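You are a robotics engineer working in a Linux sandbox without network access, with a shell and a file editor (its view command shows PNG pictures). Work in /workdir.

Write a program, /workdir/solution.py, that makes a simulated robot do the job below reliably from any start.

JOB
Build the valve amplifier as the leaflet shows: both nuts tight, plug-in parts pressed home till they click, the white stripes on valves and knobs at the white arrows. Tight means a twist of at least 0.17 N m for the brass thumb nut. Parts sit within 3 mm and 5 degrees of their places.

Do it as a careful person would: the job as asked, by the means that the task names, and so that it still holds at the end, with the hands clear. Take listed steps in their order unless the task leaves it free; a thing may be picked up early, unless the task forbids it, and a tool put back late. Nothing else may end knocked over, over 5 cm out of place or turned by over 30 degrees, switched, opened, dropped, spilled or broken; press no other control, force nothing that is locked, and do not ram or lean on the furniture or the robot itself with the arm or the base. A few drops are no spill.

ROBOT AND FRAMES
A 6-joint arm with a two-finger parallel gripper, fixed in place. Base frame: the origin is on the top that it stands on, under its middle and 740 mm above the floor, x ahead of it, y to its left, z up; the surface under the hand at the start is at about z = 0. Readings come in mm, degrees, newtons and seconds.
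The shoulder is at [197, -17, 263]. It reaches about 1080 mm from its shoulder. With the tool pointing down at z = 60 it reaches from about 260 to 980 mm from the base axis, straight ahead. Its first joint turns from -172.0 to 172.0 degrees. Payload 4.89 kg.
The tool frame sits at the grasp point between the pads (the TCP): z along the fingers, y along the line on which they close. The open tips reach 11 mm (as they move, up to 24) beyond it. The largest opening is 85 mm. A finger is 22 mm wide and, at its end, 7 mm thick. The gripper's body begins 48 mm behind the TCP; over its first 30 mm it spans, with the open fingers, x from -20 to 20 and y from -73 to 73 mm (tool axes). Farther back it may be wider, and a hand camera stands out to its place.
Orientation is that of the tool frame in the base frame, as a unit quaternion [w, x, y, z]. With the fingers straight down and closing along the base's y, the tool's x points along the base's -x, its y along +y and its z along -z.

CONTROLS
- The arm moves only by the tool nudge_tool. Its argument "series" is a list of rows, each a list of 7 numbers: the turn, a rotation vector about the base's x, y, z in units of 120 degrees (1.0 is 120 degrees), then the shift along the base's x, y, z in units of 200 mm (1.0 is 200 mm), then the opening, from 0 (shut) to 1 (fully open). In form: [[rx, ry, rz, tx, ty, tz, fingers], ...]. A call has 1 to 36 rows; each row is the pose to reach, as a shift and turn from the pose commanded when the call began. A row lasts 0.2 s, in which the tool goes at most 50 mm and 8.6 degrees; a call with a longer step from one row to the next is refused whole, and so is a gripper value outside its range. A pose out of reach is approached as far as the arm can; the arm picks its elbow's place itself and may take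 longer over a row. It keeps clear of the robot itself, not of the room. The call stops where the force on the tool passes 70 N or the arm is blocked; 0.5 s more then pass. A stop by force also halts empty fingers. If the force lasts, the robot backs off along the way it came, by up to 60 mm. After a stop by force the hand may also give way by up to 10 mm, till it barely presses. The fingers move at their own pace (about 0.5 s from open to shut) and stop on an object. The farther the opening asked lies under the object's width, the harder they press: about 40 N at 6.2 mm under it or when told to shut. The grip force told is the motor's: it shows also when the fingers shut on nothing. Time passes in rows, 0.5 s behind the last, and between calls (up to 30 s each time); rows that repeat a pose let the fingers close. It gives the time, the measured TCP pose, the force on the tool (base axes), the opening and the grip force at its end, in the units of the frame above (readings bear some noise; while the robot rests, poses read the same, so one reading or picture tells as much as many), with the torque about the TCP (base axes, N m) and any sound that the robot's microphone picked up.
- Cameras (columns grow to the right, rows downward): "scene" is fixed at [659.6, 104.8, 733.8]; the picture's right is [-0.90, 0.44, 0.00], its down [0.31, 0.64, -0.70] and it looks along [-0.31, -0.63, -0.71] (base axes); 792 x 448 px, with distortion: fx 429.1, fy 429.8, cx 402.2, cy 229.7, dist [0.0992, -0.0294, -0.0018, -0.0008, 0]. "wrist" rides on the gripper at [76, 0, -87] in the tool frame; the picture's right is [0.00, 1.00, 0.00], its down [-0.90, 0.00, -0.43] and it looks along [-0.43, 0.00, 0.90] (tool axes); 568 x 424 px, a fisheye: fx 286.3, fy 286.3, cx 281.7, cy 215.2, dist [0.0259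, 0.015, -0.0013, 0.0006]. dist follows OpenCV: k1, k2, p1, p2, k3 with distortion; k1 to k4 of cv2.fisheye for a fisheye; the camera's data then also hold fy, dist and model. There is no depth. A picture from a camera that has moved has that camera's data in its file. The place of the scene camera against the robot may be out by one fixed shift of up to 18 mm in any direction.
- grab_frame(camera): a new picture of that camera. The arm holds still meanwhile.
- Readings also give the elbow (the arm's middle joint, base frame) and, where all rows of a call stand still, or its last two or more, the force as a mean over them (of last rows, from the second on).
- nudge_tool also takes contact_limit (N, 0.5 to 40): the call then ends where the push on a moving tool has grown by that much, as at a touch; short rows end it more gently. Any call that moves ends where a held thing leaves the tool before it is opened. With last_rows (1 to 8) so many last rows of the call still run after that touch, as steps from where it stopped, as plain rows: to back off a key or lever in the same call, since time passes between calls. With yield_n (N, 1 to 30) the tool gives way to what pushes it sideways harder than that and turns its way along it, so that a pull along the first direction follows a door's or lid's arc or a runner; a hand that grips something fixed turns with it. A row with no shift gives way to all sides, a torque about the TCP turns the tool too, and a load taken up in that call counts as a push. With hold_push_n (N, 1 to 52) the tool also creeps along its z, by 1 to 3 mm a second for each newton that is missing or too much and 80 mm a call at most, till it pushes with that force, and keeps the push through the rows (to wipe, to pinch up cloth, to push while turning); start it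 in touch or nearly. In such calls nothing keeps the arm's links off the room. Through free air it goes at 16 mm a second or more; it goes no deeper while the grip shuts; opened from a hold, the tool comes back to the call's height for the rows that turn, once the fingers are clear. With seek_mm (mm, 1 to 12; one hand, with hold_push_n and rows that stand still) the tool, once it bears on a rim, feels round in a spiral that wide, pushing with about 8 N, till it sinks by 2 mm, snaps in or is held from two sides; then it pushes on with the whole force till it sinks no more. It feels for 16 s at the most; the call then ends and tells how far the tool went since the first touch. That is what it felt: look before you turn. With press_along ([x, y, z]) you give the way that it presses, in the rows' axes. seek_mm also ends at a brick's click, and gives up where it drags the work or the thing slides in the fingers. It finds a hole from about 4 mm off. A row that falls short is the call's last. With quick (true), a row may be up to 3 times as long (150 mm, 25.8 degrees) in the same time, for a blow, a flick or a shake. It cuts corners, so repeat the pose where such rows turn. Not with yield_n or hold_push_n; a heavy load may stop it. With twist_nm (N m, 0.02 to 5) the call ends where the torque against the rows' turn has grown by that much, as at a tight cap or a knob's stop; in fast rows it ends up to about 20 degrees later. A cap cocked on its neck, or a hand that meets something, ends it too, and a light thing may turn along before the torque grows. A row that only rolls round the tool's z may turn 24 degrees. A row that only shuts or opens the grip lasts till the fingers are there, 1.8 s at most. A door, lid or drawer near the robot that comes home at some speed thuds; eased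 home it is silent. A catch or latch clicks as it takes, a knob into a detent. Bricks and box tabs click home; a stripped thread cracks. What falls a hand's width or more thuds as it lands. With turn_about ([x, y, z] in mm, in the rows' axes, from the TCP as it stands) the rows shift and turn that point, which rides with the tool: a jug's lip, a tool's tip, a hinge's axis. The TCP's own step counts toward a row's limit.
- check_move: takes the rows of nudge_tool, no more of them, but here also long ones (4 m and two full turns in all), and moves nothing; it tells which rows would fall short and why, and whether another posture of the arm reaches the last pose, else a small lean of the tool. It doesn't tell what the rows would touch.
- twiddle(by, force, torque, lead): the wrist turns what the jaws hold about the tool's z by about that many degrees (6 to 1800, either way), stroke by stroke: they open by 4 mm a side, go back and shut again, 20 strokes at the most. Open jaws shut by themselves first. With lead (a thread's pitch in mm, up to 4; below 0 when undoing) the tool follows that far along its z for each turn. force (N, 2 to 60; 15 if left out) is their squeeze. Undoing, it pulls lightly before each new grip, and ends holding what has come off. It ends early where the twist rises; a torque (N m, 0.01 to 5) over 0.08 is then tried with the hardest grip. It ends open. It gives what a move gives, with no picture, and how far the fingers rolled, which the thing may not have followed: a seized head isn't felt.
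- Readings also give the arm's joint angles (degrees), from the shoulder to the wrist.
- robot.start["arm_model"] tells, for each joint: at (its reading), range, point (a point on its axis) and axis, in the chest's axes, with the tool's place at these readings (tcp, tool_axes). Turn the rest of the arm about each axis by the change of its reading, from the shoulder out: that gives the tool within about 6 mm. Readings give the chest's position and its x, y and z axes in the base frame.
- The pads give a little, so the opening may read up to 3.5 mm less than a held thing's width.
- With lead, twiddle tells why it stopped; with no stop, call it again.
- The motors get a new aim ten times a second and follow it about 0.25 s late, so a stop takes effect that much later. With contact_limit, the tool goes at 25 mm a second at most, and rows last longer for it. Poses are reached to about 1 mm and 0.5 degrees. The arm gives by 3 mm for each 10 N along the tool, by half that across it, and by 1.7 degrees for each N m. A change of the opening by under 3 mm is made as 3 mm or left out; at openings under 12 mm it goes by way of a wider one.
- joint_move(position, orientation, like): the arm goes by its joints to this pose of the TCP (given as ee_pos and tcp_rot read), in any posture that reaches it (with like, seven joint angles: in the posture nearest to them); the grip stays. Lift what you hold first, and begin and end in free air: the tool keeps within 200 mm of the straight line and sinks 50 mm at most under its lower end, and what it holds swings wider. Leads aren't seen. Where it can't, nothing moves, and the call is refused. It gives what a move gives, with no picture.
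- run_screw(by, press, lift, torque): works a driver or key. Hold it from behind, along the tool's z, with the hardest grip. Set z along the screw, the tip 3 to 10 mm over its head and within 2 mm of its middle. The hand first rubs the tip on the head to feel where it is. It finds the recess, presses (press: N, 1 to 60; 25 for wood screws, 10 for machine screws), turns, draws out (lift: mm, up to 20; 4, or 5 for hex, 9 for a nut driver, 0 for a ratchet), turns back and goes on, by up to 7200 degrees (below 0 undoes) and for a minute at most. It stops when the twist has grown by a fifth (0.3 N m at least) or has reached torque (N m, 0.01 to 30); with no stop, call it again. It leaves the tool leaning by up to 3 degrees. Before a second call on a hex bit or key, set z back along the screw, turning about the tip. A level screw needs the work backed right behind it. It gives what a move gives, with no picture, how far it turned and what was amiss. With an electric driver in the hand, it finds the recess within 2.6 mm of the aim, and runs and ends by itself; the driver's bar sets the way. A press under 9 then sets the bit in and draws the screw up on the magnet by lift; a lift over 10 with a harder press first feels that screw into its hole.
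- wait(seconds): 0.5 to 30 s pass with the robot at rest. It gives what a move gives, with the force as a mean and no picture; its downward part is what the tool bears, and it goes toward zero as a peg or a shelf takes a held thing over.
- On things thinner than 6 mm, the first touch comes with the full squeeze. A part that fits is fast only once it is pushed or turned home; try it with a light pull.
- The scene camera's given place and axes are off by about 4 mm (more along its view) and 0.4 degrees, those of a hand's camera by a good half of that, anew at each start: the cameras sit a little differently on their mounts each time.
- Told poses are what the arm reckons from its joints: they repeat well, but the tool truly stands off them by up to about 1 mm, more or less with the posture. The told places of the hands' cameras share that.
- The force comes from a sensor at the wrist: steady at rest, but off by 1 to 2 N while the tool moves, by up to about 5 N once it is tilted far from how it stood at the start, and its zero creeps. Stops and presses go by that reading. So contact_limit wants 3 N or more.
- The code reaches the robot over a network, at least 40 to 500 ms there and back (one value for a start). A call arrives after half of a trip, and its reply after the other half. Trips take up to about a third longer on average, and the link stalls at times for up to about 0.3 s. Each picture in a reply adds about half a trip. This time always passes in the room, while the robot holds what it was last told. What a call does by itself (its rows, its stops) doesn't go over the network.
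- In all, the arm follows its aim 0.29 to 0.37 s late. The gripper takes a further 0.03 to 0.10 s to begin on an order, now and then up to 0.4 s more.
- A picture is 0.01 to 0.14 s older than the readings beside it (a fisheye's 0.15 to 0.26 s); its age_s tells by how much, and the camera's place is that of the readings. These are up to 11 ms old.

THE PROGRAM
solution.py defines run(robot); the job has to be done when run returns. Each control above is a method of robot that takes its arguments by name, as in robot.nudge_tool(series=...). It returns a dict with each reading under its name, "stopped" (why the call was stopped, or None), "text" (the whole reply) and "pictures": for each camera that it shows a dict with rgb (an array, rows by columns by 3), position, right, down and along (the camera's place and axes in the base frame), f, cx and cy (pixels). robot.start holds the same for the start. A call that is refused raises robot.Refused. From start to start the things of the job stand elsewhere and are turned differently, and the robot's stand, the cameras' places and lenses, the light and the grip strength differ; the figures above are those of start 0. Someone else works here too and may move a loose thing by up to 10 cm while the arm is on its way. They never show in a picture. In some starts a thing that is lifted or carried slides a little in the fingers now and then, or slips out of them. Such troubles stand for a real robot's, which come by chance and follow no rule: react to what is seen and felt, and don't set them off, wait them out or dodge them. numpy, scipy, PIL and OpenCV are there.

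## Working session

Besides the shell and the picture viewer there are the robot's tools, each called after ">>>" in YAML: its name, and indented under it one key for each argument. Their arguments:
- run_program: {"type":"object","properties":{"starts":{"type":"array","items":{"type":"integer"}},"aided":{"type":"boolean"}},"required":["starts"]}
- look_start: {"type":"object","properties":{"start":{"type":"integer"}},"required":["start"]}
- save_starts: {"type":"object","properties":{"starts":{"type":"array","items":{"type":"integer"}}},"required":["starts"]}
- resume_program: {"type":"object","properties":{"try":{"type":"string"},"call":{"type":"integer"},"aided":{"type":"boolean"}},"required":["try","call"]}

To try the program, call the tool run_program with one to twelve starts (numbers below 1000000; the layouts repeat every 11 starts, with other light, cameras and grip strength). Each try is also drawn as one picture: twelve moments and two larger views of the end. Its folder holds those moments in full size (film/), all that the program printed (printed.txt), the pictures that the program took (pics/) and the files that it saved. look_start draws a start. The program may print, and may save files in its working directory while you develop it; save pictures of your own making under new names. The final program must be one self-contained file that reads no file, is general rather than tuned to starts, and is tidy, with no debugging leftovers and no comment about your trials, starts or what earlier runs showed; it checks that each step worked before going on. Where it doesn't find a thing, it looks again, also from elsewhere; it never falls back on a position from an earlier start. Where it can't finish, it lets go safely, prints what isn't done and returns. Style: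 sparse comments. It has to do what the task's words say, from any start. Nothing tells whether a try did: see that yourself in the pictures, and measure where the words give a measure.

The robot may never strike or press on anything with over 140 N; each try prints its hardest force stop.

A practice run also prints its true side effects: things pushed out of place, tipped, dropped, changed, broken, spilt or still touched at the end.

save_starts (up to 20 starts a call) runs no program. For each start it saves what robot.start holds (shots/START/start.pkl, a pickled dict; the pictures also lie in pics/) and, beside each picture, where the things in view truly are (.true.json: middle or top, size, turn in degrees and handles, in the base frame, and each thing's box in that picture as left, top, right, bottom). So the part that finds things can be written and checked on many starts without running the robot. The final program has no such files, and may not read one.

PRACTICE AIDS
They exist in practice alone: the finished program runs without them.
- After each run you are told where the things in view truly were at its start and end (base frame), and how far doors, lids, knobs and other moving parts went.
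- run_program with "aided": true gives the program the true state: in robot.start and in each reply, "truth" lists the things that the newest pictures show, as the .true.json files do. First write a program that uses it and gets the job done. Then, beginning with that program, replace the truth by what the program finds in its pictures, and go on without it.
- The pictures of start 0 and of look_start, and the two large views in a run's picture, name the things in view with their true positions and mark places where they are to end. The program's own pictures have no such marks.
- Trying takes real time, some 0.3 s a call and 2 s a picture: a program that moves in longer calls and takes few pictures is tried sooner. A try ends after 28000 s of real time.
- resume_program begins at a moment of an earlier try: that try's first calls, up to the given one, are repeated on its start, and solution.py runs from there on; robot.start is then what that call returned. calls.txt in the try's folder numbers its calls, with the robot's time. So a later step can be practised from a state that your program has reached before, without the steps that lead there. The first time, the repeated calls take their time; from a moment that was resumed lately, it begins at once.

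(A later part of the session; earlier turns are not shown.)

```bash
cd /workdir; cat src/g_colour.py src/h_bench.py src/i_find.py
```

```text
# ---------------------------------------------------------------- colours

# Against the table, in logarithms: brightness and its spread; red and blue over green, with their spread along and
# across that hue; local contrast and its spread.
PAINTS = {
    TABLE: (-0.06, 0.10, 0.001, -0.005, 0.020, 0.012, -3.8, 0.7),
    SHADE: (-0.35, 0.20, 0.001, -0.008, 0.025, 0.014, -3.3, 0.8),
    FOAM: (-0.75, 0.17, -0.068, 0.150, 0.025, 0.014, -3.5, 0.6),
    BLACK: (-1.35, 0.42, -0.030, 0.085, 0.060, 0.025, -1.7, 0.9),
    GLASS: (-0.68, 0.25, -0.040, 0.055, 0.040, 0.018, -2.1, 0.5),
    STEEL: (-0.45, 0.32, -0.045, 0.045, 0.060, 0.025, -2.4, 0.8),
    ORANGE: (-0.90, 0.28, 0.490, -0.490, 0.170, 0.050, -2.6, 1.2),
    BAND: (-0.70, 0.25, 0.170, -0.440, 0.170, 0.090, -2.2, 0.9),
    BRASS: (-0.72, 0.35, 0.170, -0.700, 0.270, 0.050, -2.0, 0.9),
    RED: (-0.75, 0.30, 0.580, 0.000, 0.210, 0.040, -1.6, 0.9),
    BLUE: (-0.85, 0.30, -0.120, 0.320, 0.150, 0.040, -2.1, 0.9),
    GREEN: (-0.75, 0.28, -0.450, -0.240, 0.180, 0.040, -1.9, 0.9),
    RUST: (-0.90, 0.35, 0.380, -0.170, 0.190, 0.070, -1.9, 0.9),
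    WHITE: (0.00, 0.22, -0.030, 0.090, 0.060, 0.025, -2.2, 1.2),
}


def tones(view):
    logs = np.log(cv2.GaussianBlur(view.image, (0, 0), 0.8) + 10)
    level = logs.mean(-1)
    contrast = np.sqrt(np.maximum(cv2.GaussianBlur(level ** 2, (0, 0), 1.5) - cv2.GaussianBlur(level, (0, 0), 1.5) ** 2, 0))
    return np.dstack([level, logs[..., 0] - logs[..., 1], logs[..., 2] - logs[..., 1], np.log(contrast + 0.01)])


def likeness(tone, paint):
    """Log-likelihood that these tones show that paint."""
    level, level_spread, red, blue, along, across, contrast, contrast_spread = PAINTS[paint]
    u, v = unit([red, blue]).tolist()
    a, b = tone[..., 1] - red, tone[..., 2] - blue
    far = (((tone[..., 0] - level) / level_spread) ** 2 + ((a * u + b * v) / along) ** 2 + ((b * u - a * v) / across) ** 2
           + ((tone[..., 3] - contrast) / contrast_spread) ** 2)
    return -4.5 * np.log1p(far / 5) - float(np.log(level_spread * along * across * contrast_spread))


# ---------------------------------------------------------------- what stays on the table

FOAM_SIZE = np.array([95.0, 58.5, 20.0])
NESTS = np.array([(x, y, 20) for x in (-70, 0, 70) for y in (-34, 34)], float)
CELL, TALLEST = 4.0, 106.0


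def chassis_box(chassis):
    return Box(chassis, (-157, -98, 0), (158, 93, 62))


def mean_over(views, images, points, blocks=()):
    """The mean of what the views show at these points, and how many of them see each."""
    total = seen = 0
    for view, image in zip(views, images):
        pixels = view.project(points)
        clear = sample(view.free, pixels)
        for block in blocks:
            clear = clear * (block.hit_by(view.eye.p, unit(points - view.eye.p)) > norm(points - view.eye.p))
        total, seen = total + sample(image, pixels) * clear, seen + clear
    return total / np.maximum(seen, 0.5), seen


def table_tone(chassis, views):
    x, y = grid(np.arange(-400, 401, 15), np.arange(-400, 401, 15))
    points = chassis.world(np.c_[x, y, 0 * x][(np.abs(x) > 200) | (np.abs(y) > 140)])
    found = np.concatenate([sample(tones(view), view.project(points))[sample(view.free, view.project(points)) > 0.99] for view in views])
    return np.float32([*np.median(found[found[:, 0] > np.median(found[:, 0])], 0)[:3], 0])


def find_leaflet(chassis, views):
    """The leaflet leans 30 degrees back; it is found by the print on it, matched between pairs of views."""
    sift = cv2.SIFT_create(1500)
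    marks = []
    for view in views:
        grey = cv2.resize(cv2.cvtColor(view.rgb, cv2.COLOR_RGB2GRAY), None, fx=1.5, fy=1.5)
        keys, notes = sift.detectAndCompute(grey, cv2.resize(np.uint8(view.free), grey.shape[::-1]))
        if len(keys) > 10:
            marks.append((view.eye.p, view.rays((np.array([key.pt for key in keys]) + 0.5) / 1.5 - 0.5), notes))
    points = [np.zeros((0, 3))]
    for i, (a, rays_a, notes_a) in enumerate(marks):
        for b, rays_b, notes_b in marks[:i]:
            pairs = [(m.queryIdx, m.trainIdx) for m, n in cv2.BFMatcher().knnMatch(notes_a, notes_b, 2) if m.distance < 0.8 * n.distance]
            if pairs:
                u, v = rays_a[np.array(pairs)[:, 0]], rays_b[np.array(pairs)[:, 1]]
                n = np.cross(u, v)
                ahead = dot(np.cross(b - a, v), n) / (dot(n, n) + 1e-9)
                good = (np.abs(unit(n) @ (b - a)) < 2.5) & (norm(n) > 0.12) & (ahead > 50) & (ahead < 800)
                points.append((a + u * ahead[:, None])[good])
    points = np.concatenate(points)
    points = points[(points[:, 2] > 12) & (points[:, 2] < 280) & (chassis_box(chassis).distance(points) > 45) & (PEDESTAL.distance(points) > 30)]
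    best = (11, None)
    for yaw in np.arange(0, 360, 1.0):
        depth = points @ heading(yaw) + points[:, 2] * np.tan(np.radians(30))
        near = np.abs(depth[:, None] - depth[::max(1, len(depth) // 200)]) < 3
        if len(depth) and near.sum(0).max() > best[0]:
            on = near[:, near.sum(0).argmax()]
            best = (on.sum(), Frame(heading(yaw) * np.median(depth[on]), turn(Z, yaw) @ turn(Y, -30.0)), points[on])
    if best[1] is None:
        return None
    _, sheet, points = best
    across = np.sort(sheet.local(points)[:, 1])
    first = across[np.argmax(np.searchsorted(across, across + 415) - np.arange(len(across)))]
    last = across[across <= first + 415][-1]
    return Box(sheet, (-30, min(first, last - 415) - 6, 0), (2, max(last, first + 415) + 6, 304))


def find_foam(share, seen, corner):
    """The foam block, from a map of where its top shows."""
    inside = np.where(seen > 0.5, share - 0.35, 0.05).astype(np.float32)
    spot = np.stack(np.meshgrid(*[np.arange(-31, 32) * CELL] * 2), -1)
    best = (0.25 * FOAM_SIZE[0] * FOAM_SIZE[1] * 4 / CELL ** 2, None)
    for yaw in np.arange(0, 180, 1.0):
        q = np.abs(spot @ turn(Z, yaw)[:2, :2])
        match = cv2.filter2D(inside, -1, np.clip((FOAM_SIZE[:2] - 3 - q).min(-1) / CELL + 0.5, 0, 1).astype(np.float32))
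        if match.max() > best[0]:
            row, col = np.unravel_index(match.argmax(), match.shape)
            a, b = match[row, col - 1:col + 2], match[row - 1:row + 2, col]
            nudge = [(m[0] - m[-1]) / (2 * (m[0] + m[-1] - 2 * m.max()) - 1e-6) if len(m) == 3 else 0 for m in (a, b)]
            best = (match.max(), Frame(corner + CELL * np.r_[col + nudge[0], row + nudge[1], 0], turn(Z, yaw)))
    return best[1]


class Bench:
    """What is known of the table and the things on it."""

    def __init__(self, chassis, views):
        self.chassis, self.parts, self.fitted, self.foam = chassis, [], [], None
        self.tone, self.leaflet = table_tone(chassis, views), find_leaflet(chassis, views)
        self.corner = chassis.p - [880, 880, 0]
        ticks = np.arange(0, 1760, CELL)
        self.cells = self.corner + np.stack([*np.meshgrid(ticks, ticks), np.zeros((len(ticks),) * 2)], -1)
        paints = [np.argmax([likeness(tone, paint) for paint in PAINTS] + [np.full(tone.shape[:2], 3.0)], 0)
                  for tone in (tones(view) - self.tone for view in views)]
        share, seen = mean_over(views, [np.float32(paint == FOAM) for paint in paints], self.cells + 20 * Z, self.blocks())
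        self.foam = find_foam(share * (self.in_reach(self.cells) & (seen > 1.5)), seen, self.corner)
        share, _ = mean_over(views, [np.float32(paint <= SHADE) for paint in paints], self.cells, self.blocks())
        table = np.uint8((share > 0.5) | np.any([block.distance(self.cells + 5 * Z) < 0 for block in self.blocks()], 0))
        table = cv2.morphologyEx(table, cv2.MORPH_OPEN, np.ones((3, 3), np.uint8))
        table = cv2.morphologyEx(table, cv2.MORPH_CLOSE, cv2.getStructuringElement(cv2.MORPH_ELLIPSE, (35, 35)))
        labels = cv2.connectedComponents(table)[1]
        self.margin = cv2.distanceTransform(np.uint8(labels == labels[len(ticks) // 2, len(ticks) // 2]), cv2.DIST_L2, 5) * CELL

    @staticmethod
    def in_reach(points):
        return norm(points[..., :2] - SHOULDER[:2]) < 1150

    def inland(self, points):
        """How far these points lie from the table's edge."""
        return sample(self.margin, (points - self.corner)[..., :2] / CELL)

    def lacks(self, kind):
        return sum(part.kind is kind for part in self.parts + self.fitted) < len(kind.seats)

    def foam_box(self):
        return Box(self.foam, FOAM_SIZE * [-1, -1, 0], FOAM_SIZE)

    def blocks(self):
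        return [chassis_box(self.chassis), PEDESTAL] + [self.leaflet] * bool(self.leaflet) + ([self.foam_box()] if self.foam else [])

    def obstacles(self, without=None):
        rim = self.cells[::6, ::6][self.margin[::6, ::6] > 40]
        circles = [(*SHOULDER[:2], 260), (*self.chassis.p[:2], 480)] + [(*part.foot[:2], 140) for part in self.parts]
        solids = [solid for part in self.parts + self.fitted if part is not without for solid in part.solids()]
        return [Walls(circles + np.c_[rim[:, :2], np.full(len(rim), 30)].tolist()), *self.blocks(), *fittings(self.chassis), *solids]

    def skyline(self, point):
        """The height at which the hand and its load may travel over this point."""
        tops = [part.middle[2] + part.kind.length / 2 for part in self.parts + self.fitted if norm((part.middle - point)[:2]) < 150]
        return max([TALLEST] + tops) + 22

    def move_chassis(self, chassis):
        self.fitted = [part.moved(chassis @ self.chassis.inverse()) for part in self.fitted]
        self.chassis = chassis

    def covers(self):
        return [solid for part in self.fitted for solid in part.solids()]


# ---------------------------------------------------------------- finding parts

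class Part:
    def __init__(self, kind, foot, axis=Z, score=0.0, stripe=None):
        self.kind, self.foot, self.axis, self.score = kind, np.array(foot, float), np.array(axis, float), score
        self.stripe = stripe

    def moved(self, by):
        return Part(self.kind, by.world(self.foot), by.R @ self.axis, self.score, None if self.stripe is None else by.R @ self.stripe)

    @property
    def middle(self):
        return self.foot + self.axis * self.kind.length / 2

    @property
    def upright(self):
        return self.axis[2] > 0.997

    @property
    def frame(self):
        """Its x points to the stripe; without one it lies in the upright plane through the axis."""
        side = self.stripe if self.stripe is not None else X if abs(self.axis[2]) > 0.997 else Z
        y = unit(np.cross(self.axis, side))
        return Frame(self.foot, np.stack([np.cross(y, self.axis), y, self.axis], -1))

    def solids(self):
        kind = self.kind
        return [Drum(self.frame, r, low, kind.length if i == len(kind.drums) - 1 else high) for i, (r, low, high, _) in enumerate(kind.drums)]


class Sight:
    """A view weighed against what should lie behind the parts in it."""

    def __init__(self, view, bench):
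        self.view, self.eye, self.tone, self.odds = view, view.eye.p, tones(view) - bench.tone, {}
        self.logs = np.log(view.smooth + 25)
        rows, cols = view.free.shape
        rays = view.rays(np.stack(np.meshgrid(np.arange(0.5, cols, 2), np.arange(0.5, rows, 2)), -1))
        to_table = np.where(rays[..., 2] < -0.05, -self.eye[2] / np.minimum(rays[..., 2], -0.05), 9000)
        hits = np.array([to_table] + [block.hit_by(self.eye, rays) for block in bench.blocks()])
        points = self.eye + rays * hits.min(0)[..., None]
        table = (hits.argmin(0) == 0) & (bench.inland(points) > 0)
        dark, foam = hits.argmin(0) == 2, np.zeros_like(table)
        if bench.foam:
            dark |= hits.argmin(0) == len(hits) - 1
            foam = (hits.argmin(0) == len(hits) - 1) & (points[..., 2] > 19.9) & (norm(points[..., None, :] - bench.foam.world(NESTS)).min(-1) > 11)

        def full(image):
            return cv2.resize(np.float32(image), (cols, rows), interpolation=cv2.INTER_NEAREST)

        self.depth = cv2.dilate(full(hits.min(0)), None)
        like = {paint: likeness(self.tone, paint) for paint in (TABLE, SHADE, FOAM, BLACK, GLASS, STEEL, RUST, WHITE)}
        table, foam, dark = [cv2.erode(full(mask), np.ones((7, 7))) > 0 for mask in (table, foam, dark)]
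        self.ground = np.select([table, foam, dark], [np.maximum(like[TABLE], like[SHADE]), like[FOAM], np.maximum(like[FOAM], like[BLACK])],
                                np.max(list(like.values()), 0))
        self.plain = np.float32(table | dark)
        self.open = view.free

    def favours(self, paint):
        if paint not in self.odds:
            self.odds[paint] = np.clip(likeness(self.tone, paint) - np.maximum(self.ground, 2.5), -3, 3).astype(np.float32)
        return self.odds[paint]

    def claim(self, parts):
        """Leaves out what these parts cover."""
        self.open = self.view.free.copy()
        ring = heading(np.arange(0, 360, 30.0))
        for part in parts:
            for solid in part.solids():
                rims = [(solid.radius + 1) * ring + (solid.middle + end * solid.half) * Z for end in (-1, 1)]
                points = solid.frame.world(np.concatenate(rims))
                if (self.view.eye.local(points)[:, 2] > 10).all():
                    cv2.fillConvexPoly(self.open, cv2.convexHull(np.int32(np.round(self.view.project(points)))), 0)

    def shows(self, points, pixels):
        return sample(self.open, pixels) * (norm(points - self.eye) < sample(self.depth, pixels) + 6)


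def match(kind, feet, axes, sights, samples=96, edges=True):
    """How well parts at these poses explain the colours and the edges in the pictures."""
    if kind.skin is None:
        kind.prepare()
    sums = np.zeros((4, len(feet)))
    middles = feet + axes * kind.length / 2
    for sight in sights:
        view = sight.view
        centre = view.project(middles)
        i = np.nonzero((np.abs(centre - view.K[:2, 2]) < view.K[:2, 2] + 15).all(-1))[0]
        if not len(i):
            continue
        weight = np.minimum(300 / norm(middles[i] - sight.eye), 1.5) ** 2
        frames, eyes, index = facing(kind, feet[i], axes[i], sight.eye)
        if samples:
            points, paints = frames.world(kind.skin[0][index, :samples]), kind.skin[1][index, :samples]
            pixels = view.project(points)
            shown = sight.shows(points, pixels)
            odds = sum((paints == paint) * sample(sight.favours(paint), pixels) for paint in np.unique(paints))
            sums[:2, i] += weight * [(odds * shown).mean(1), (shown * (0.4 + 0.6 * sample(sight.plain, pixels))).mean(1)]
        if edges:
            points, tangents, _ = kind.outline(eyes)
            points, ahead = frames.world(points), frames.world(points + 0.1 * tangents)
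            pixels = view.project(points)
            shown = sight.shows(points, pixels) * kind.shown[index] / kind.shown[index].sum(1, keepdims=True)
            along = 0.8 * unit(view.project(ahead) - pixels)
            across, lengthwise = [norm(sample(sight.logs, pixels + d) - sample(sight.logs, pixels - d)) for d in (along[..., ::-1] * [1, -1], along)]
            sums[2:, i] += weight * [(np.log((across + 0.06) / (0.7 * lengthwise + 0.06)) * shown).sum(1), shown.sum(1)]
    return sums[0] / (sums[1] + 0.15), sums[2] / (sums[3] + 0.15)


def rating(part, sights):
    colour, edge = match(part.kind, part.foot[None], part.axis[None], sights)
    return colour[0] + 3 * edge[0]


def climb(rate, starts, spreads, rounds, tries):
    """Random hill climbing from several starts at once; `rate` scores rows of parameters."""
    rng, best = np.random.default_rng(0), np.array(starts, float)
    for k in range(rounds):
        steps = rng.standard_normal((len(best), tries // 2, best.shape[1])) * spreads * 0.72 ** k
        trials = best[:, None] + np.concatenate([steps, -steps, 0 * steps[:, :1]], 1)
        scores = rate(trials.reshape(-1, best.shape[1])).reshape(len(best), -1)
        order = np.argsort(-scores, 1)[:, :3]
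        best = np.einsum('k,nkd->nd', [0.6, 0.25, 0.15], np.take_along_axis(trials, order[..., None], 1))
    return best, rate(best)


def unsupported(kind, feet, axes, bench):
    """How far parts at these poses float above what could bear them, or sink into it."""
    lying = np.sqrt(np.maximum(1 - axes[:, 2] ** 2, 0))
    gaps = [feet[:, 2] + axes[:, 2] * z - r * lying for r, low, high, _ in kind.drums for z in (low, high)]
    if kind.domed:
        gaps.append(feet[:, 2] + axes[:, 2] * kind.drums[-1][2] - kind.drums[-1][0])
    radius = min(kind.drums[-1][0], kind.length / 2)
    core = feet + axes * np.linspace(radius, kind.length - radius, 4)[:, None, None]
    gaps += [block.distance(core).min(0) - radius for block in bench.blocks()]
    return np.abs(np.min(gaps, 0))


def refine(parts, bench, sights, spread, free, rounds=8):
    """Fits parts of one kind to the pictures: sliding them level, or with all their freedom."""
    kind = parts[0].kind

    def posed(rows):
        axes = unit(rows[:, 3:] / kind.length * 2)
        return rows[:, :3] - axes * kind.length / 2, axes

    def rate(rows):
        colour, edge = match(kind, *posed(rows), sights, 48)
        return colour + 3 * edge - (0.15 * np.maximum(unsupported(kind, *posed(rows), bench) - 2, 0) if free else 0)

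    spreads = spread * (np.array([1, 1, 1, 1.2, 1.2, 1.2]) if free else np.array([1, 1, 0, 0, 0, 0]))
    rows, scores = climb(rate, [np.r_[part.middle, part.axis * kind.length / 2] for part in parts], spreads, rounds, 36 if free else 14)
    return [Part(kind, foot, axis, score) for foot, axis, score in zip(*posed(rows), scores)]


def rests(kind, bench, toppled):
    """The ways in which a part may rest: tilt, height of its middle, and the cells where it may."""
    cells, half = bench.cells, kind.length / 2
    over_chassis = chassis_box(bench.chassis).distance(cells + 30 * Z) < 0
    foam = bench.foam_box().distance(cells + 10 * Z) if bench.foam else np.full(cells.shape[:2], 999)
    table = (bench.margin > 0) & ~over_chassis & (foam > 0) & bench.in_reach(cells) & (PEDESTAL.distance(cells) > 0)
    ways = [(0, half, table)] + [(0, half + 20, foam < 0)] * (not kind.domed)
    if toppled:
        ways += [(90, kind.radius - 1, table), (90, kind.radius + 19, foam < 0)]
        if kind.length > 2 * kind.radius:
            near = (foam < 50) | (chassis_box(bench.chassis).distance(cells + 30 * Z) < 50) & ~over_chassis
            ways += [(t, half * np.cos(np.radians(t)) + 0.6 * kind.radius * np.sin(np.radians(t)), near) for t in (45, 70)]
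    return ways


def search(kind, bench, sights, near=None, within=0, toppled=False, keep=6):
    """The likeliest poses of a part of that kind, best first."""
    paints = [drum[3] for drum in kind.drums if drum[3] != OPEN] + [paint for _, paint in kind.face if paint == STEEL]
    hints = [np.float32(np.max([sight.favours(paint) for paint in paints], 0) > 0.3) * sight.open for sight in sights]
    area = np.ones(bench.margin.shape, bool) if near is None else norm(bench.cells[..., :2] - near[:2]) < within
    middles, axes = [], []
    if kind.nest and bench.foam:
        middles.append(bench.foam.world(NESTS) + (kind.nest - 20 + kind.length / 2) * Z)
        middles[0] = middles[0][np.ones(6, bool) if near is None else norm(middles[0][:, :2] - near[:2]) < within]
        axes.append(np.tile(Z, (len(middles[0]), 1)))
    for tilt, height, allowed in rests(kind, bench, toppled):
        share, allowed = np.zeros(area.shape, np.float32), allowed & area
        if allowed.any():
            share[allowed] = mean_over([sight.view for sight in sights], hints, bench.cells[allowed] + height * Z)[0]
        if kind is RING:
            share = cv2.dilate(share, np.ones((7, 7)))
        spots = bench.cells[allowed & (share > max(0.3 if tilt == 0 else 0.45, np.sort(share.ravel())[-900]))] + height * Z
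        ways = turn(Z, np.arange(0, 360, 15.0) if tilt else np.zeros(1)) @ turn(Y, float(tilt)) @ Z
        middles.append(np.repeat(spots, len(ways), 0))
        axes.append(np.tile(ways, (len(spots), 1)))
    middles, axes = np.concatenate(middles), np.concatenate(axes)
    for samples, count in ((10, 1500), (48, 1500)):
        if not len(middles):
            return []
        scores = match(kind, middles - axes * kind.length / 2, axes, sights, samples, edges=samples > 10)
        order = np.argsort(-scores[0] - 1.5 * scores[1] - 0.3 * (axes[:, 2] > 0.99))[:count]
        middles, axes = middles[order], axes[order]
    seeds = []
    for middle, axis in zip(middles, axes):
        if len(seeds) < keep and all(norm(middle - seed.middle) > 20 or axis @ seed.axis < 0.6 for seed in seeds):
            seeds.append(Part(kind, middle - axis * kind.length / 2, axis))
    found = []
    for free in (False, True):
        group = [seed for seed in seeds if (seed.axis[2] < 0.99) == free]
        found += refine(group, bench, sights, 3, free) if group else []
    return sorted(found, key=lambda part: -part.score + 0.4 * (part.axis[2] < 0.99))


def tell_apart(part, sights):
    """The rectifier and a power valve differ only in their bases and lengths."""
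    if part.kind not in (RECTIFIER, POWER):
        return part
    return max([Part(kind, part.foot, part.axis, part.score, part.stripe) for kind in (RECTIFIER, POWER)], key=lambda twin: rating(twin, sights))


def take_stock(bench, sights, kinds, toppled=False, near=None, within=0):
    """Adds the parts of these kinds that the bench still lacks."""
    for kind in kinds:
        while bench.lacks(kind):
            for sight in sights:
                sight.claim(bench.parts + bench.fitted)
            found = search(kind, bench, sights, near, within, toppled or kind.domed)
            found = [tell_apart(part, sights) for part in found if part.score > LIKELY]
            found = [part for part in found if bench.lacks(part.kind)]
            if not found:
                break
            bench.parts.append(found[0])


BY_PLAINNESS = [TRANSFORMER, CAPACITOR, FUSE, NUT, RING, RECTIFIER, POWER, KNOB, PLATE, DRIVER]
LIKELY = 2.4
```

```bash
cd /workdir; cat src/j_measure.py src/k_plan.py
```

```text
# ---------------------------------------------------------------- measuring a part

def trace(part, views, spreads, reaches, axes=np.eye(3)):
    """Fits a part to its edges; `spreads` tell how far it may shift along and tip about the axes. Also gives the share that fits."""
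    kind, state = part.kind, np.zeros(6)
    pivot = part.foot + part.axis * min(kind.tips + 8, kind.length)

    def motion(state):
        R = Rotation.from_rotvec(axes @ (state * spreads)[3:], degrees=True).as_matrix()
        return Frame(pivot + axes @ (state * spreads)[:3] - R @ pivot, R)

    def misfit(state):
        by = motion(state)
        errors = np.concatenate([dot(view.project(by.world(p)) - pixels, normals) for view, p, pixels, normals in edges]) / scale
        return np.r_[np.sign(errors) * np.sqrt(np.log1p(errors ** 2)), 2 * state]

    for reach in reaches:
        by, edges, total, scale = motion(state), [], 1, 0.2 + 0.15 * reach
        now = part.moved(by)
        for view in views:
            frames, eyes, _ = facing(kind, now.foot[None], now.axis[None], view.eye.p)
            points, tangents, shown = [column[0] for column in kind.outline(eyes, 48)]
            shown = shown & ~kind.hidden(points, eyes[0])
            points = frames[0].world(points[shown])
            pixels, normals, found = find_edges(view, points, tangents[shown] @ frames.R[0].T, reach)
            total += (sample(view.free, pixels) > 0.99).sum()
            edges.append((view, by.local(points[found]), pixels[found], normals[found]))
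        fit = least_squares(misfit, state, max_nfev=15)
        state = fit.x
    return part.moved(motion(state)), (np.abs(fit.fun[:-6]) < 1).sum() / total


def find_stripe(part, views):
    """The direction of the white stripe, where the views show it."""
    frame, angles = part.frame, np.arange(0, 360, 1.0)
    ring, best = heading(angles) @ frame.R.T, (0.22, None)
    for view in views:
        white = np.log(view.smooth.min(-1) + 15)
        ridges = []
        for radius, height in part.kind.stripe:
            points = np.array([frame.p + height * frame.axis + radius * (turn(frame.axis, k * 200 / radius) @ ring.T).T for k in (0, -1, 1)])
            pixels = view.project(points)
            levels = sample(white, pixels)
            ridges.append((levels[0] - levels[1:].max(0)) * (sample(view.free, pixels).min(0) > 0.99))
        if part.kind.domed:
            sight = view.eye.p - frame.p - 22 * frame.axis
            plain = ring @ unit(sight - frame.axis * (sight @ frame.axis))
            plain = np.clip((plain - 0.3) / 0.5, 0, 1) * (between(unit(sight), frame.axis) > 24)
        else:
            plain = 1.0
        strength = np.min(ridges, 0) * plain
        if strength.max() > best[0]:
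            near = np.abs(wrap(angles - strength.argmax())) < 14
            level = np.mean(ridges, 0) * near
            best = (strength.max(), unit(np.maximum(level - 0.3 * level.max(), 0) @ ring))
    return best[1]


def trace_held(held, view):
    """The held part in the tool frame as the view shows it: slid down, or else a little off to the side."""
    part, across = held.moved(view.tool), view.tool.R[:, 1]
    axes = np.stack([np.cross(across, Z), across, Z], -1)
    fits = [trace(part.moved(Frame(-drop * Z)), [view], np.array([0.01, 1, 3, 0.1, 1, 0.01]), (4, 2, 1.5), axes) for drop in (0, 3, 6, 9)]
    slid, _ = max(fits, key=lambda fit: fit[1] + 0.08 * (fit is fits[0]))
    if (part.middle - slid.middle)[2] > 1.6:
        return Part(held.kind, held.foot + view.tool.R.T @ Z * (slid.middle - part.middle)[2], held.axis, stripe=held.stripe)
    seen, _ = trace(part, [view], np.array([1, 1, 0.01, 0.01, 0.01, 0.01]), (3, 1.5), axes)
    return Part(held.kind, held.foot + view.tool.R.T @ (seen.middle - part.middle) / 2, held.axis, stripe=held.stripe)


# ---------------------------------------------------------------- planning

SPINS = np.arange(0, 360, 15.0)


def below(height):
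    return Box(Frame([0, 0, 0]), (-3000, -3000, -500), (3000, 3000, height))


def around(obstacles, point, reach=330):
    """The obstacles that matter to a hand near this point, without those that stand right under or over it."""
    return [thing for thing in obstacles if not isinstance(thing, Drum) or 4 < norm((thing.frame.p - point)[:2]) < reach]


def load_balls(held):
    kind = held.kind
    radius = min(kind.radius, kind.length / 2)
    ring = (kind.radius - radius) * heading(np.arange(0, 360, 60.0)) if kind.radius > radius else np.zeros((1, 3))
    points = (np.linspace(radius, kind.length - radius, 4)[:, None, None] * Z + ring).reshape(-1, 3)
    return np.c_[held.frame.world(points), np.full(len(points), radius + 2)]


def lifted(tool, height, load=None):
    """The tool pose straight above, with the hand and its load at that height or higher."""
    balls = hand_balls(25) if load is None else np.vstack([hand_balls(25), load])
    lowest = (tool.world(balls[:, :3])[..., 2] - balls[:, 3]).min(-1)
    return tool.shifted(np.maximum(height - lowest, 0)[..., None] * Z)


def survey_poses(chassis, count, obstacles, done):
    """Tool poses that see the most of the table that earlier views have seen the least of."""
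    x, y = grid(np.arange(-780, 781, 40), np.arange(-780, 781, 40))
    cells = chassis.p + np.c_[x, y, 0 * x]
    cells = cells[(np.hypot(x, y) < (760 if done else 640)) & Bench.in_reach(cells) & (PEDESTAL.distance(cells) > 0)]

    def sees(eyes):
        c = (cells - eyes.p[..., None, :]) @ eyes.R
        up, side = np.degrees(np.arctan2(-c[..., 1], c[..., 2])), np.degrees(np.arctan2(c[..., 0], np.hypot(c[..., 1], c[..., 2])))
        return ((up < 38) & (np.abs(side) < 47) & ((up > -7) | (up > -30) & (np.abs(side) < 15))) * np.minimum(430 / norm(c), 1.2) ** 1.5

    worth = np.interp(norm(cells - chassis.p), [350, 640], [1, 0.35]) * np.prod([1 - 0.5 * sees(view.eye) for view in done], 0)
    x, y, yaw = grid(np.arange(-480, 481, 60), np.arange(-480, 481, 60), [90, 135, 180, 225, 270])
    p = chassis.p + np.c_[x, y, 345 + 0 * x]
    poses = Frame(p, downward(bearing(p - SHOULDER) + yaw))[np.hypot(x, y) < (500 if done else 370)]
    poses = poses[clearance(poses, 85, obstacles).min(0) > 15]
    good, chosen = sees(poses @ CAMERA), []
    for _ in range(count):
        chosen.append((good @ worth).argmax())
        worth = worth * (1 - 0.5 * good[chosen[-1]])
        good[norm((poses @ CAMERA).p - (poses @ CAMERA).p[chosen[-1]]) < 70] = 0
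    return [poses[i] for i in chosen]


def viewpoint(arm, obstacles, target, slant, distance, earlier=()):
    """A tool pose that sees the target about so many degrees off the vertical, and from a new side."""
    yaw, pitch, far = grid(SPINS, [-40, -28, -16, -4, 10, 24], distance * np.array([1, 1.2, 1.5, 1.9]))
    poses = aimed(target, yaw, pitch, far)
    eyes = (poses @ CAMERA).p
    sight = unit(eyes - target)
    q = joints(poses)
    cost = (np.abs(between(sight, Z) - slant) / 8 + 5 * np.log(far / distance) + 9 * arm.shunned(poses)
            + norm((q - joints(arm.pose)) * [2, 1, 1, 1, 1, 1]) / 120)
    for view in earlier:
        cost = cost + 5 * np.maximum(1 - between(sight, unit(view.eye.p - target)) / (1.5 * slant + 15), 0)
    line = target + sight[:, None] * np.arange(25, 200, 9.0)[:, None]
    obstacles = around(obstacles, target, 400)
    cost = cost + 6 * (np.min([thing.distance(line).min(-1) for thing in obstacles], 0) < 6)
    for group in np.array_split(np.argsort(cost), 8):
        room, ease, _ = clearance(poses[group], 85, obstacles + [below(TALLEST)])
        free = (room > 18) & (ease > 8)
        if free.any():
            return poses[group[free.argmax()]]
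    raise Setback('no place to look from')


class Grasps:
    """Ways to hold a part, as tool poses in its frame.

    The part's axis crosses the pads `corner` mm off their middle and `depth` mm from their tips, `height` above its foot.
    `back` is how far the open hand withdraws.
    """

    def __init__(self, kind, rows, gap=13):
        self.kind, self.rows, self.gap, self.opening = kind, np.array(rows, float), gap, kind.width + gap
        self.spin, self.pitch, corner, depth, height, self.cost = self.rows.T
        R, lean = downward(self.spin, self.pitch), np.radians(self.pitch)
        pad = np.stack([-np.sign(np.sin(2 * lean)) * corner, 0 * depth, tip_reach(kind.width) - depth], -1)
        self.tools = Frame(np.multiply.outer(height, Z) - apply(R, pad), R)
        self.back = (10 + depth + np.maximum((kind.length - height) * np.cos(lean), -height * np.cos(lean))
                     + kind.radius * np.abs(np.sin(lean)))

    def __getitem__(self, i):
        return Grasps(self.kind, self.rows[i], self.gap)


def holds(kind, pitch):
    """Corner, depth, height and cost of the grips at that angle to the part's axis."""
    lean, (_, low, high, _) = abs(np.sin(np.radians(pitch))), kind.drums[-1]
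    if 60 < abs(pitch) < 120:
        return [(0, depth, low + share * (high - low), 6 / depth + abs(share - 0.4))
                for depth in (9, 5, 3) for share in (0.3, 0.55, 0.8)]
    corners = [(min(abs(pitch) / 5, 6), 0)] + [(1, 1)] * (30 < abs(pitch) < 150)
    drops = [0] + [12] * (kind.domed and abs(pitch) > 30)
    if abs(pitch) <= 60:
        return [(corner, 0, kind.tips - drop + (11 - corner) * lean, cost + drop / 20) for corner, cost in corners for drop in drops]
    return [(corner, 0, high - 2 - drop - (11 - corner) * lean, cost) for corner, cost in corners for drop in drops]


def approach(tool, grasp, skyline):
    """The poses by which the open hand comes to a tool pose."""
    near = tool.shifted(-np.multiply(grasp.back, tool.axis.T).T)
    return [lifted(near, skyline), near, tool]


def effort(arm, tools, grasps, obstacles, skyline):
    """The cost of working at these tool poses: tight room and joints near their ends; infinite where the hand doesn't fit."""
    room, ease, lowest = clearance(tools, grasps.opening, obstacles)
    cost = np.where((room > 0.3) & (ease > -22) & (lowest > 1.0), 0.0, np.inf)
    i = np.nonzero(cost == 0)[0]
    if len(i):
        over, near, tools = [poses[i] for poses in approach(tools, grasps, skyline)]
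        path = [tools.shifted(9 * Z), tools.shifted(35 * Z), lifted(tools, skyline + 20), near, near.shifted(40 * Z), over]
        room, ease_above, _ = np.min([clearance(poses, grasps.opening, obstacles) for poses in path], 0)
        ease, roll = np.minimum(ease[i], ease_above), np.abs(joints(tools)[:, 5])
        cost[i] = np.where((room > 1) & (ease > -22), np.maximum(11 - room, 0) ** 2 / 9 + np.maximum(6 - ease, 0) / 4 + 4 * (ease < 1) + 6 * arm.shunned(tools)
                           + roll / (40 if grasps.kind is NUT else 300) + np.maximum(roll - 155, 0) / 8, np.inf)
    return cost


def plan_direct(arm, bench, part, seat):
    """The cheapest way straight to the seat: cost, grasp, and the part's frame on the seat."""
    kind, best = part.kind, (np.inf, None, None)
    here, there = [around(bench.obstacles(part), point) for point in (part.middle, seat.p)]
    for pitch in (0,) if kind in (NUT, RING) else (0, 10, -10, 20, -20, 32, -32, 45, -45):
        for gap in (13, 7):
            extra = abs(pitch) * (0.4 if kind.length < 30 else 0.2) + (13 - gap) / 3
            if extra >= best[0]:
                continue
            grasps = Grasps(kind, [(spin, pitch, *holds(kind, pitch)[0]) for spin in SPINS], gap)
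            take = effort(arm, part.frame @ grasps.tools, grasps, here, bench.skyline(part.middle))
            put = effort(arm, seat @ grasps.tools, grasps, there, bench.skyline(seat.p))
            if kind.stripe:
                take = put = (take + put + 1.5 * (np.abs(wrap(SPINS)) > 45) * kind.domed) / 2
            if take.min() + put.min() + extra < best[0]:
                spun = Frame([0, 0, 0], turn(Z, SPINS[put.argmin()] - SPINS[take.argmin()]))
                best = (take.min() + put.min() + extra, grasps[take.argmin()], seat @ spun)
    return best


def free_spots(bench, part, count=3):
    """Open places on the table, in easy reach."""
    cells = bench.cells[::5, ::5].reshape(-1, 3)
    cells = cells[(bench.inland(cells) > 60) & (np.abs(norm((cells - SHOULDER)[:, :2]) - 630) < 200)]
    room = np.min([thing.distance(cells + 12 * Z) for thing in bench.obstacles(part)], 0)
    cost = (np.maximum(120 - room, 0) + np.maximum(150 - bench.inland(cells), 0) * 0.7 + norm(cells - bench.chassis.p) / 25
            + np.abs(norm((cells - SHOULDER)[:, :2]) - 620) / 15 + 999 * (room < 55))
    spots = []
    for cell in cells[np.argsort(cost)]:
        if len(spots) < count and all(norm(cell - spot) > 90 for spot in spots):
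            spots.append(cell)
    return spots


def plan_aside(arm, bench, part, grasp):
    """Where to set down a part in this grasp: the cost and the part's frame there."""
    kind, lying, best = grasp.kind, abs(grasp.pitch) > 60, (np.inf, None)
    R = turn(Z, SPINS) @ turn(Y, 90.0 * np.sign(grasp.pitch) * lying) @ turn(Z, -grasp.spin)
    for rank, spot in enumerate(free_spots(bench, part)):
        if rank < best[0]:
            places = Frame(spot + lying * (kind.radius * Z - kind.length / 2 * R[..., 2]), R)
            put = effort(arm, places @ grasp.tools, grasp, around(bench.obstacles(part), spot), bench.skyline(spot)) + rank
            best = min(best, (put.min(), places[put.argmin()]), key=lambda plan: plan[0])
    return best


def plan_staging(arm, bench, part):
    """The cheapest way to stand a part at an open place, or failing that to lay it there."""
    kind, best, obstacles = part.kind, (np.inf, None, None), bench.obstacles(part)
    rolls = np.array([0, 10, -10, 20, -20, 30, -30])
    spins = SPINS if abs(part.axis[2]) > 0.997 else np.r_[rolls, rolls + 180] + bearing(part.frame.R.T @ Z)
    options = []
    for pitches, extra in (([0, 12, 22, 32, 42, 52], 0), ([64, 76, 90, 104, 116, 132, 145] * (not part.upright), 9)):
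        for gap in (13, 7):
            if pitches and all(option[0] > extra + (13 - gap) / 3 + 1 for option in options):
                grasps = Grasps(kind, [(spin, pitch, *hold) for pitch in {*pitches, *[-p for p in pitches]}
                                       for hold in holds(kind, pitch) for spin in spins], gap)
                tools = part.frame @ grasps.tools
                grasps, tools = [batch[between(tools.axis, -Z) < 62] for batch in (grasps, tools)]
                take = (effort(arm, tools, grasps, around(obstacles, part.middle), bench.skyline(part.middle)) + grasps.cost + extra
                        + (13 - gap) / 3 + np.minimum(np.abs(grasps.pitch), 60) / 30 + np.maximum(between(tools.axis, -Z) - 40, 0) / 8)
                options += [(take[i], grasps[i]) for i in np.argsort(take)[:4] if np.isfinite(take[i])]
    for take, grasp in sorted(options, key=lambda option: option[0]):
        if take < best[0]:
            put, place = plan_aside(arm, bench, part, grasp)
            best = min(best, (take + put, grasp, place), key=lambda plan: plan[0])
    return best
```

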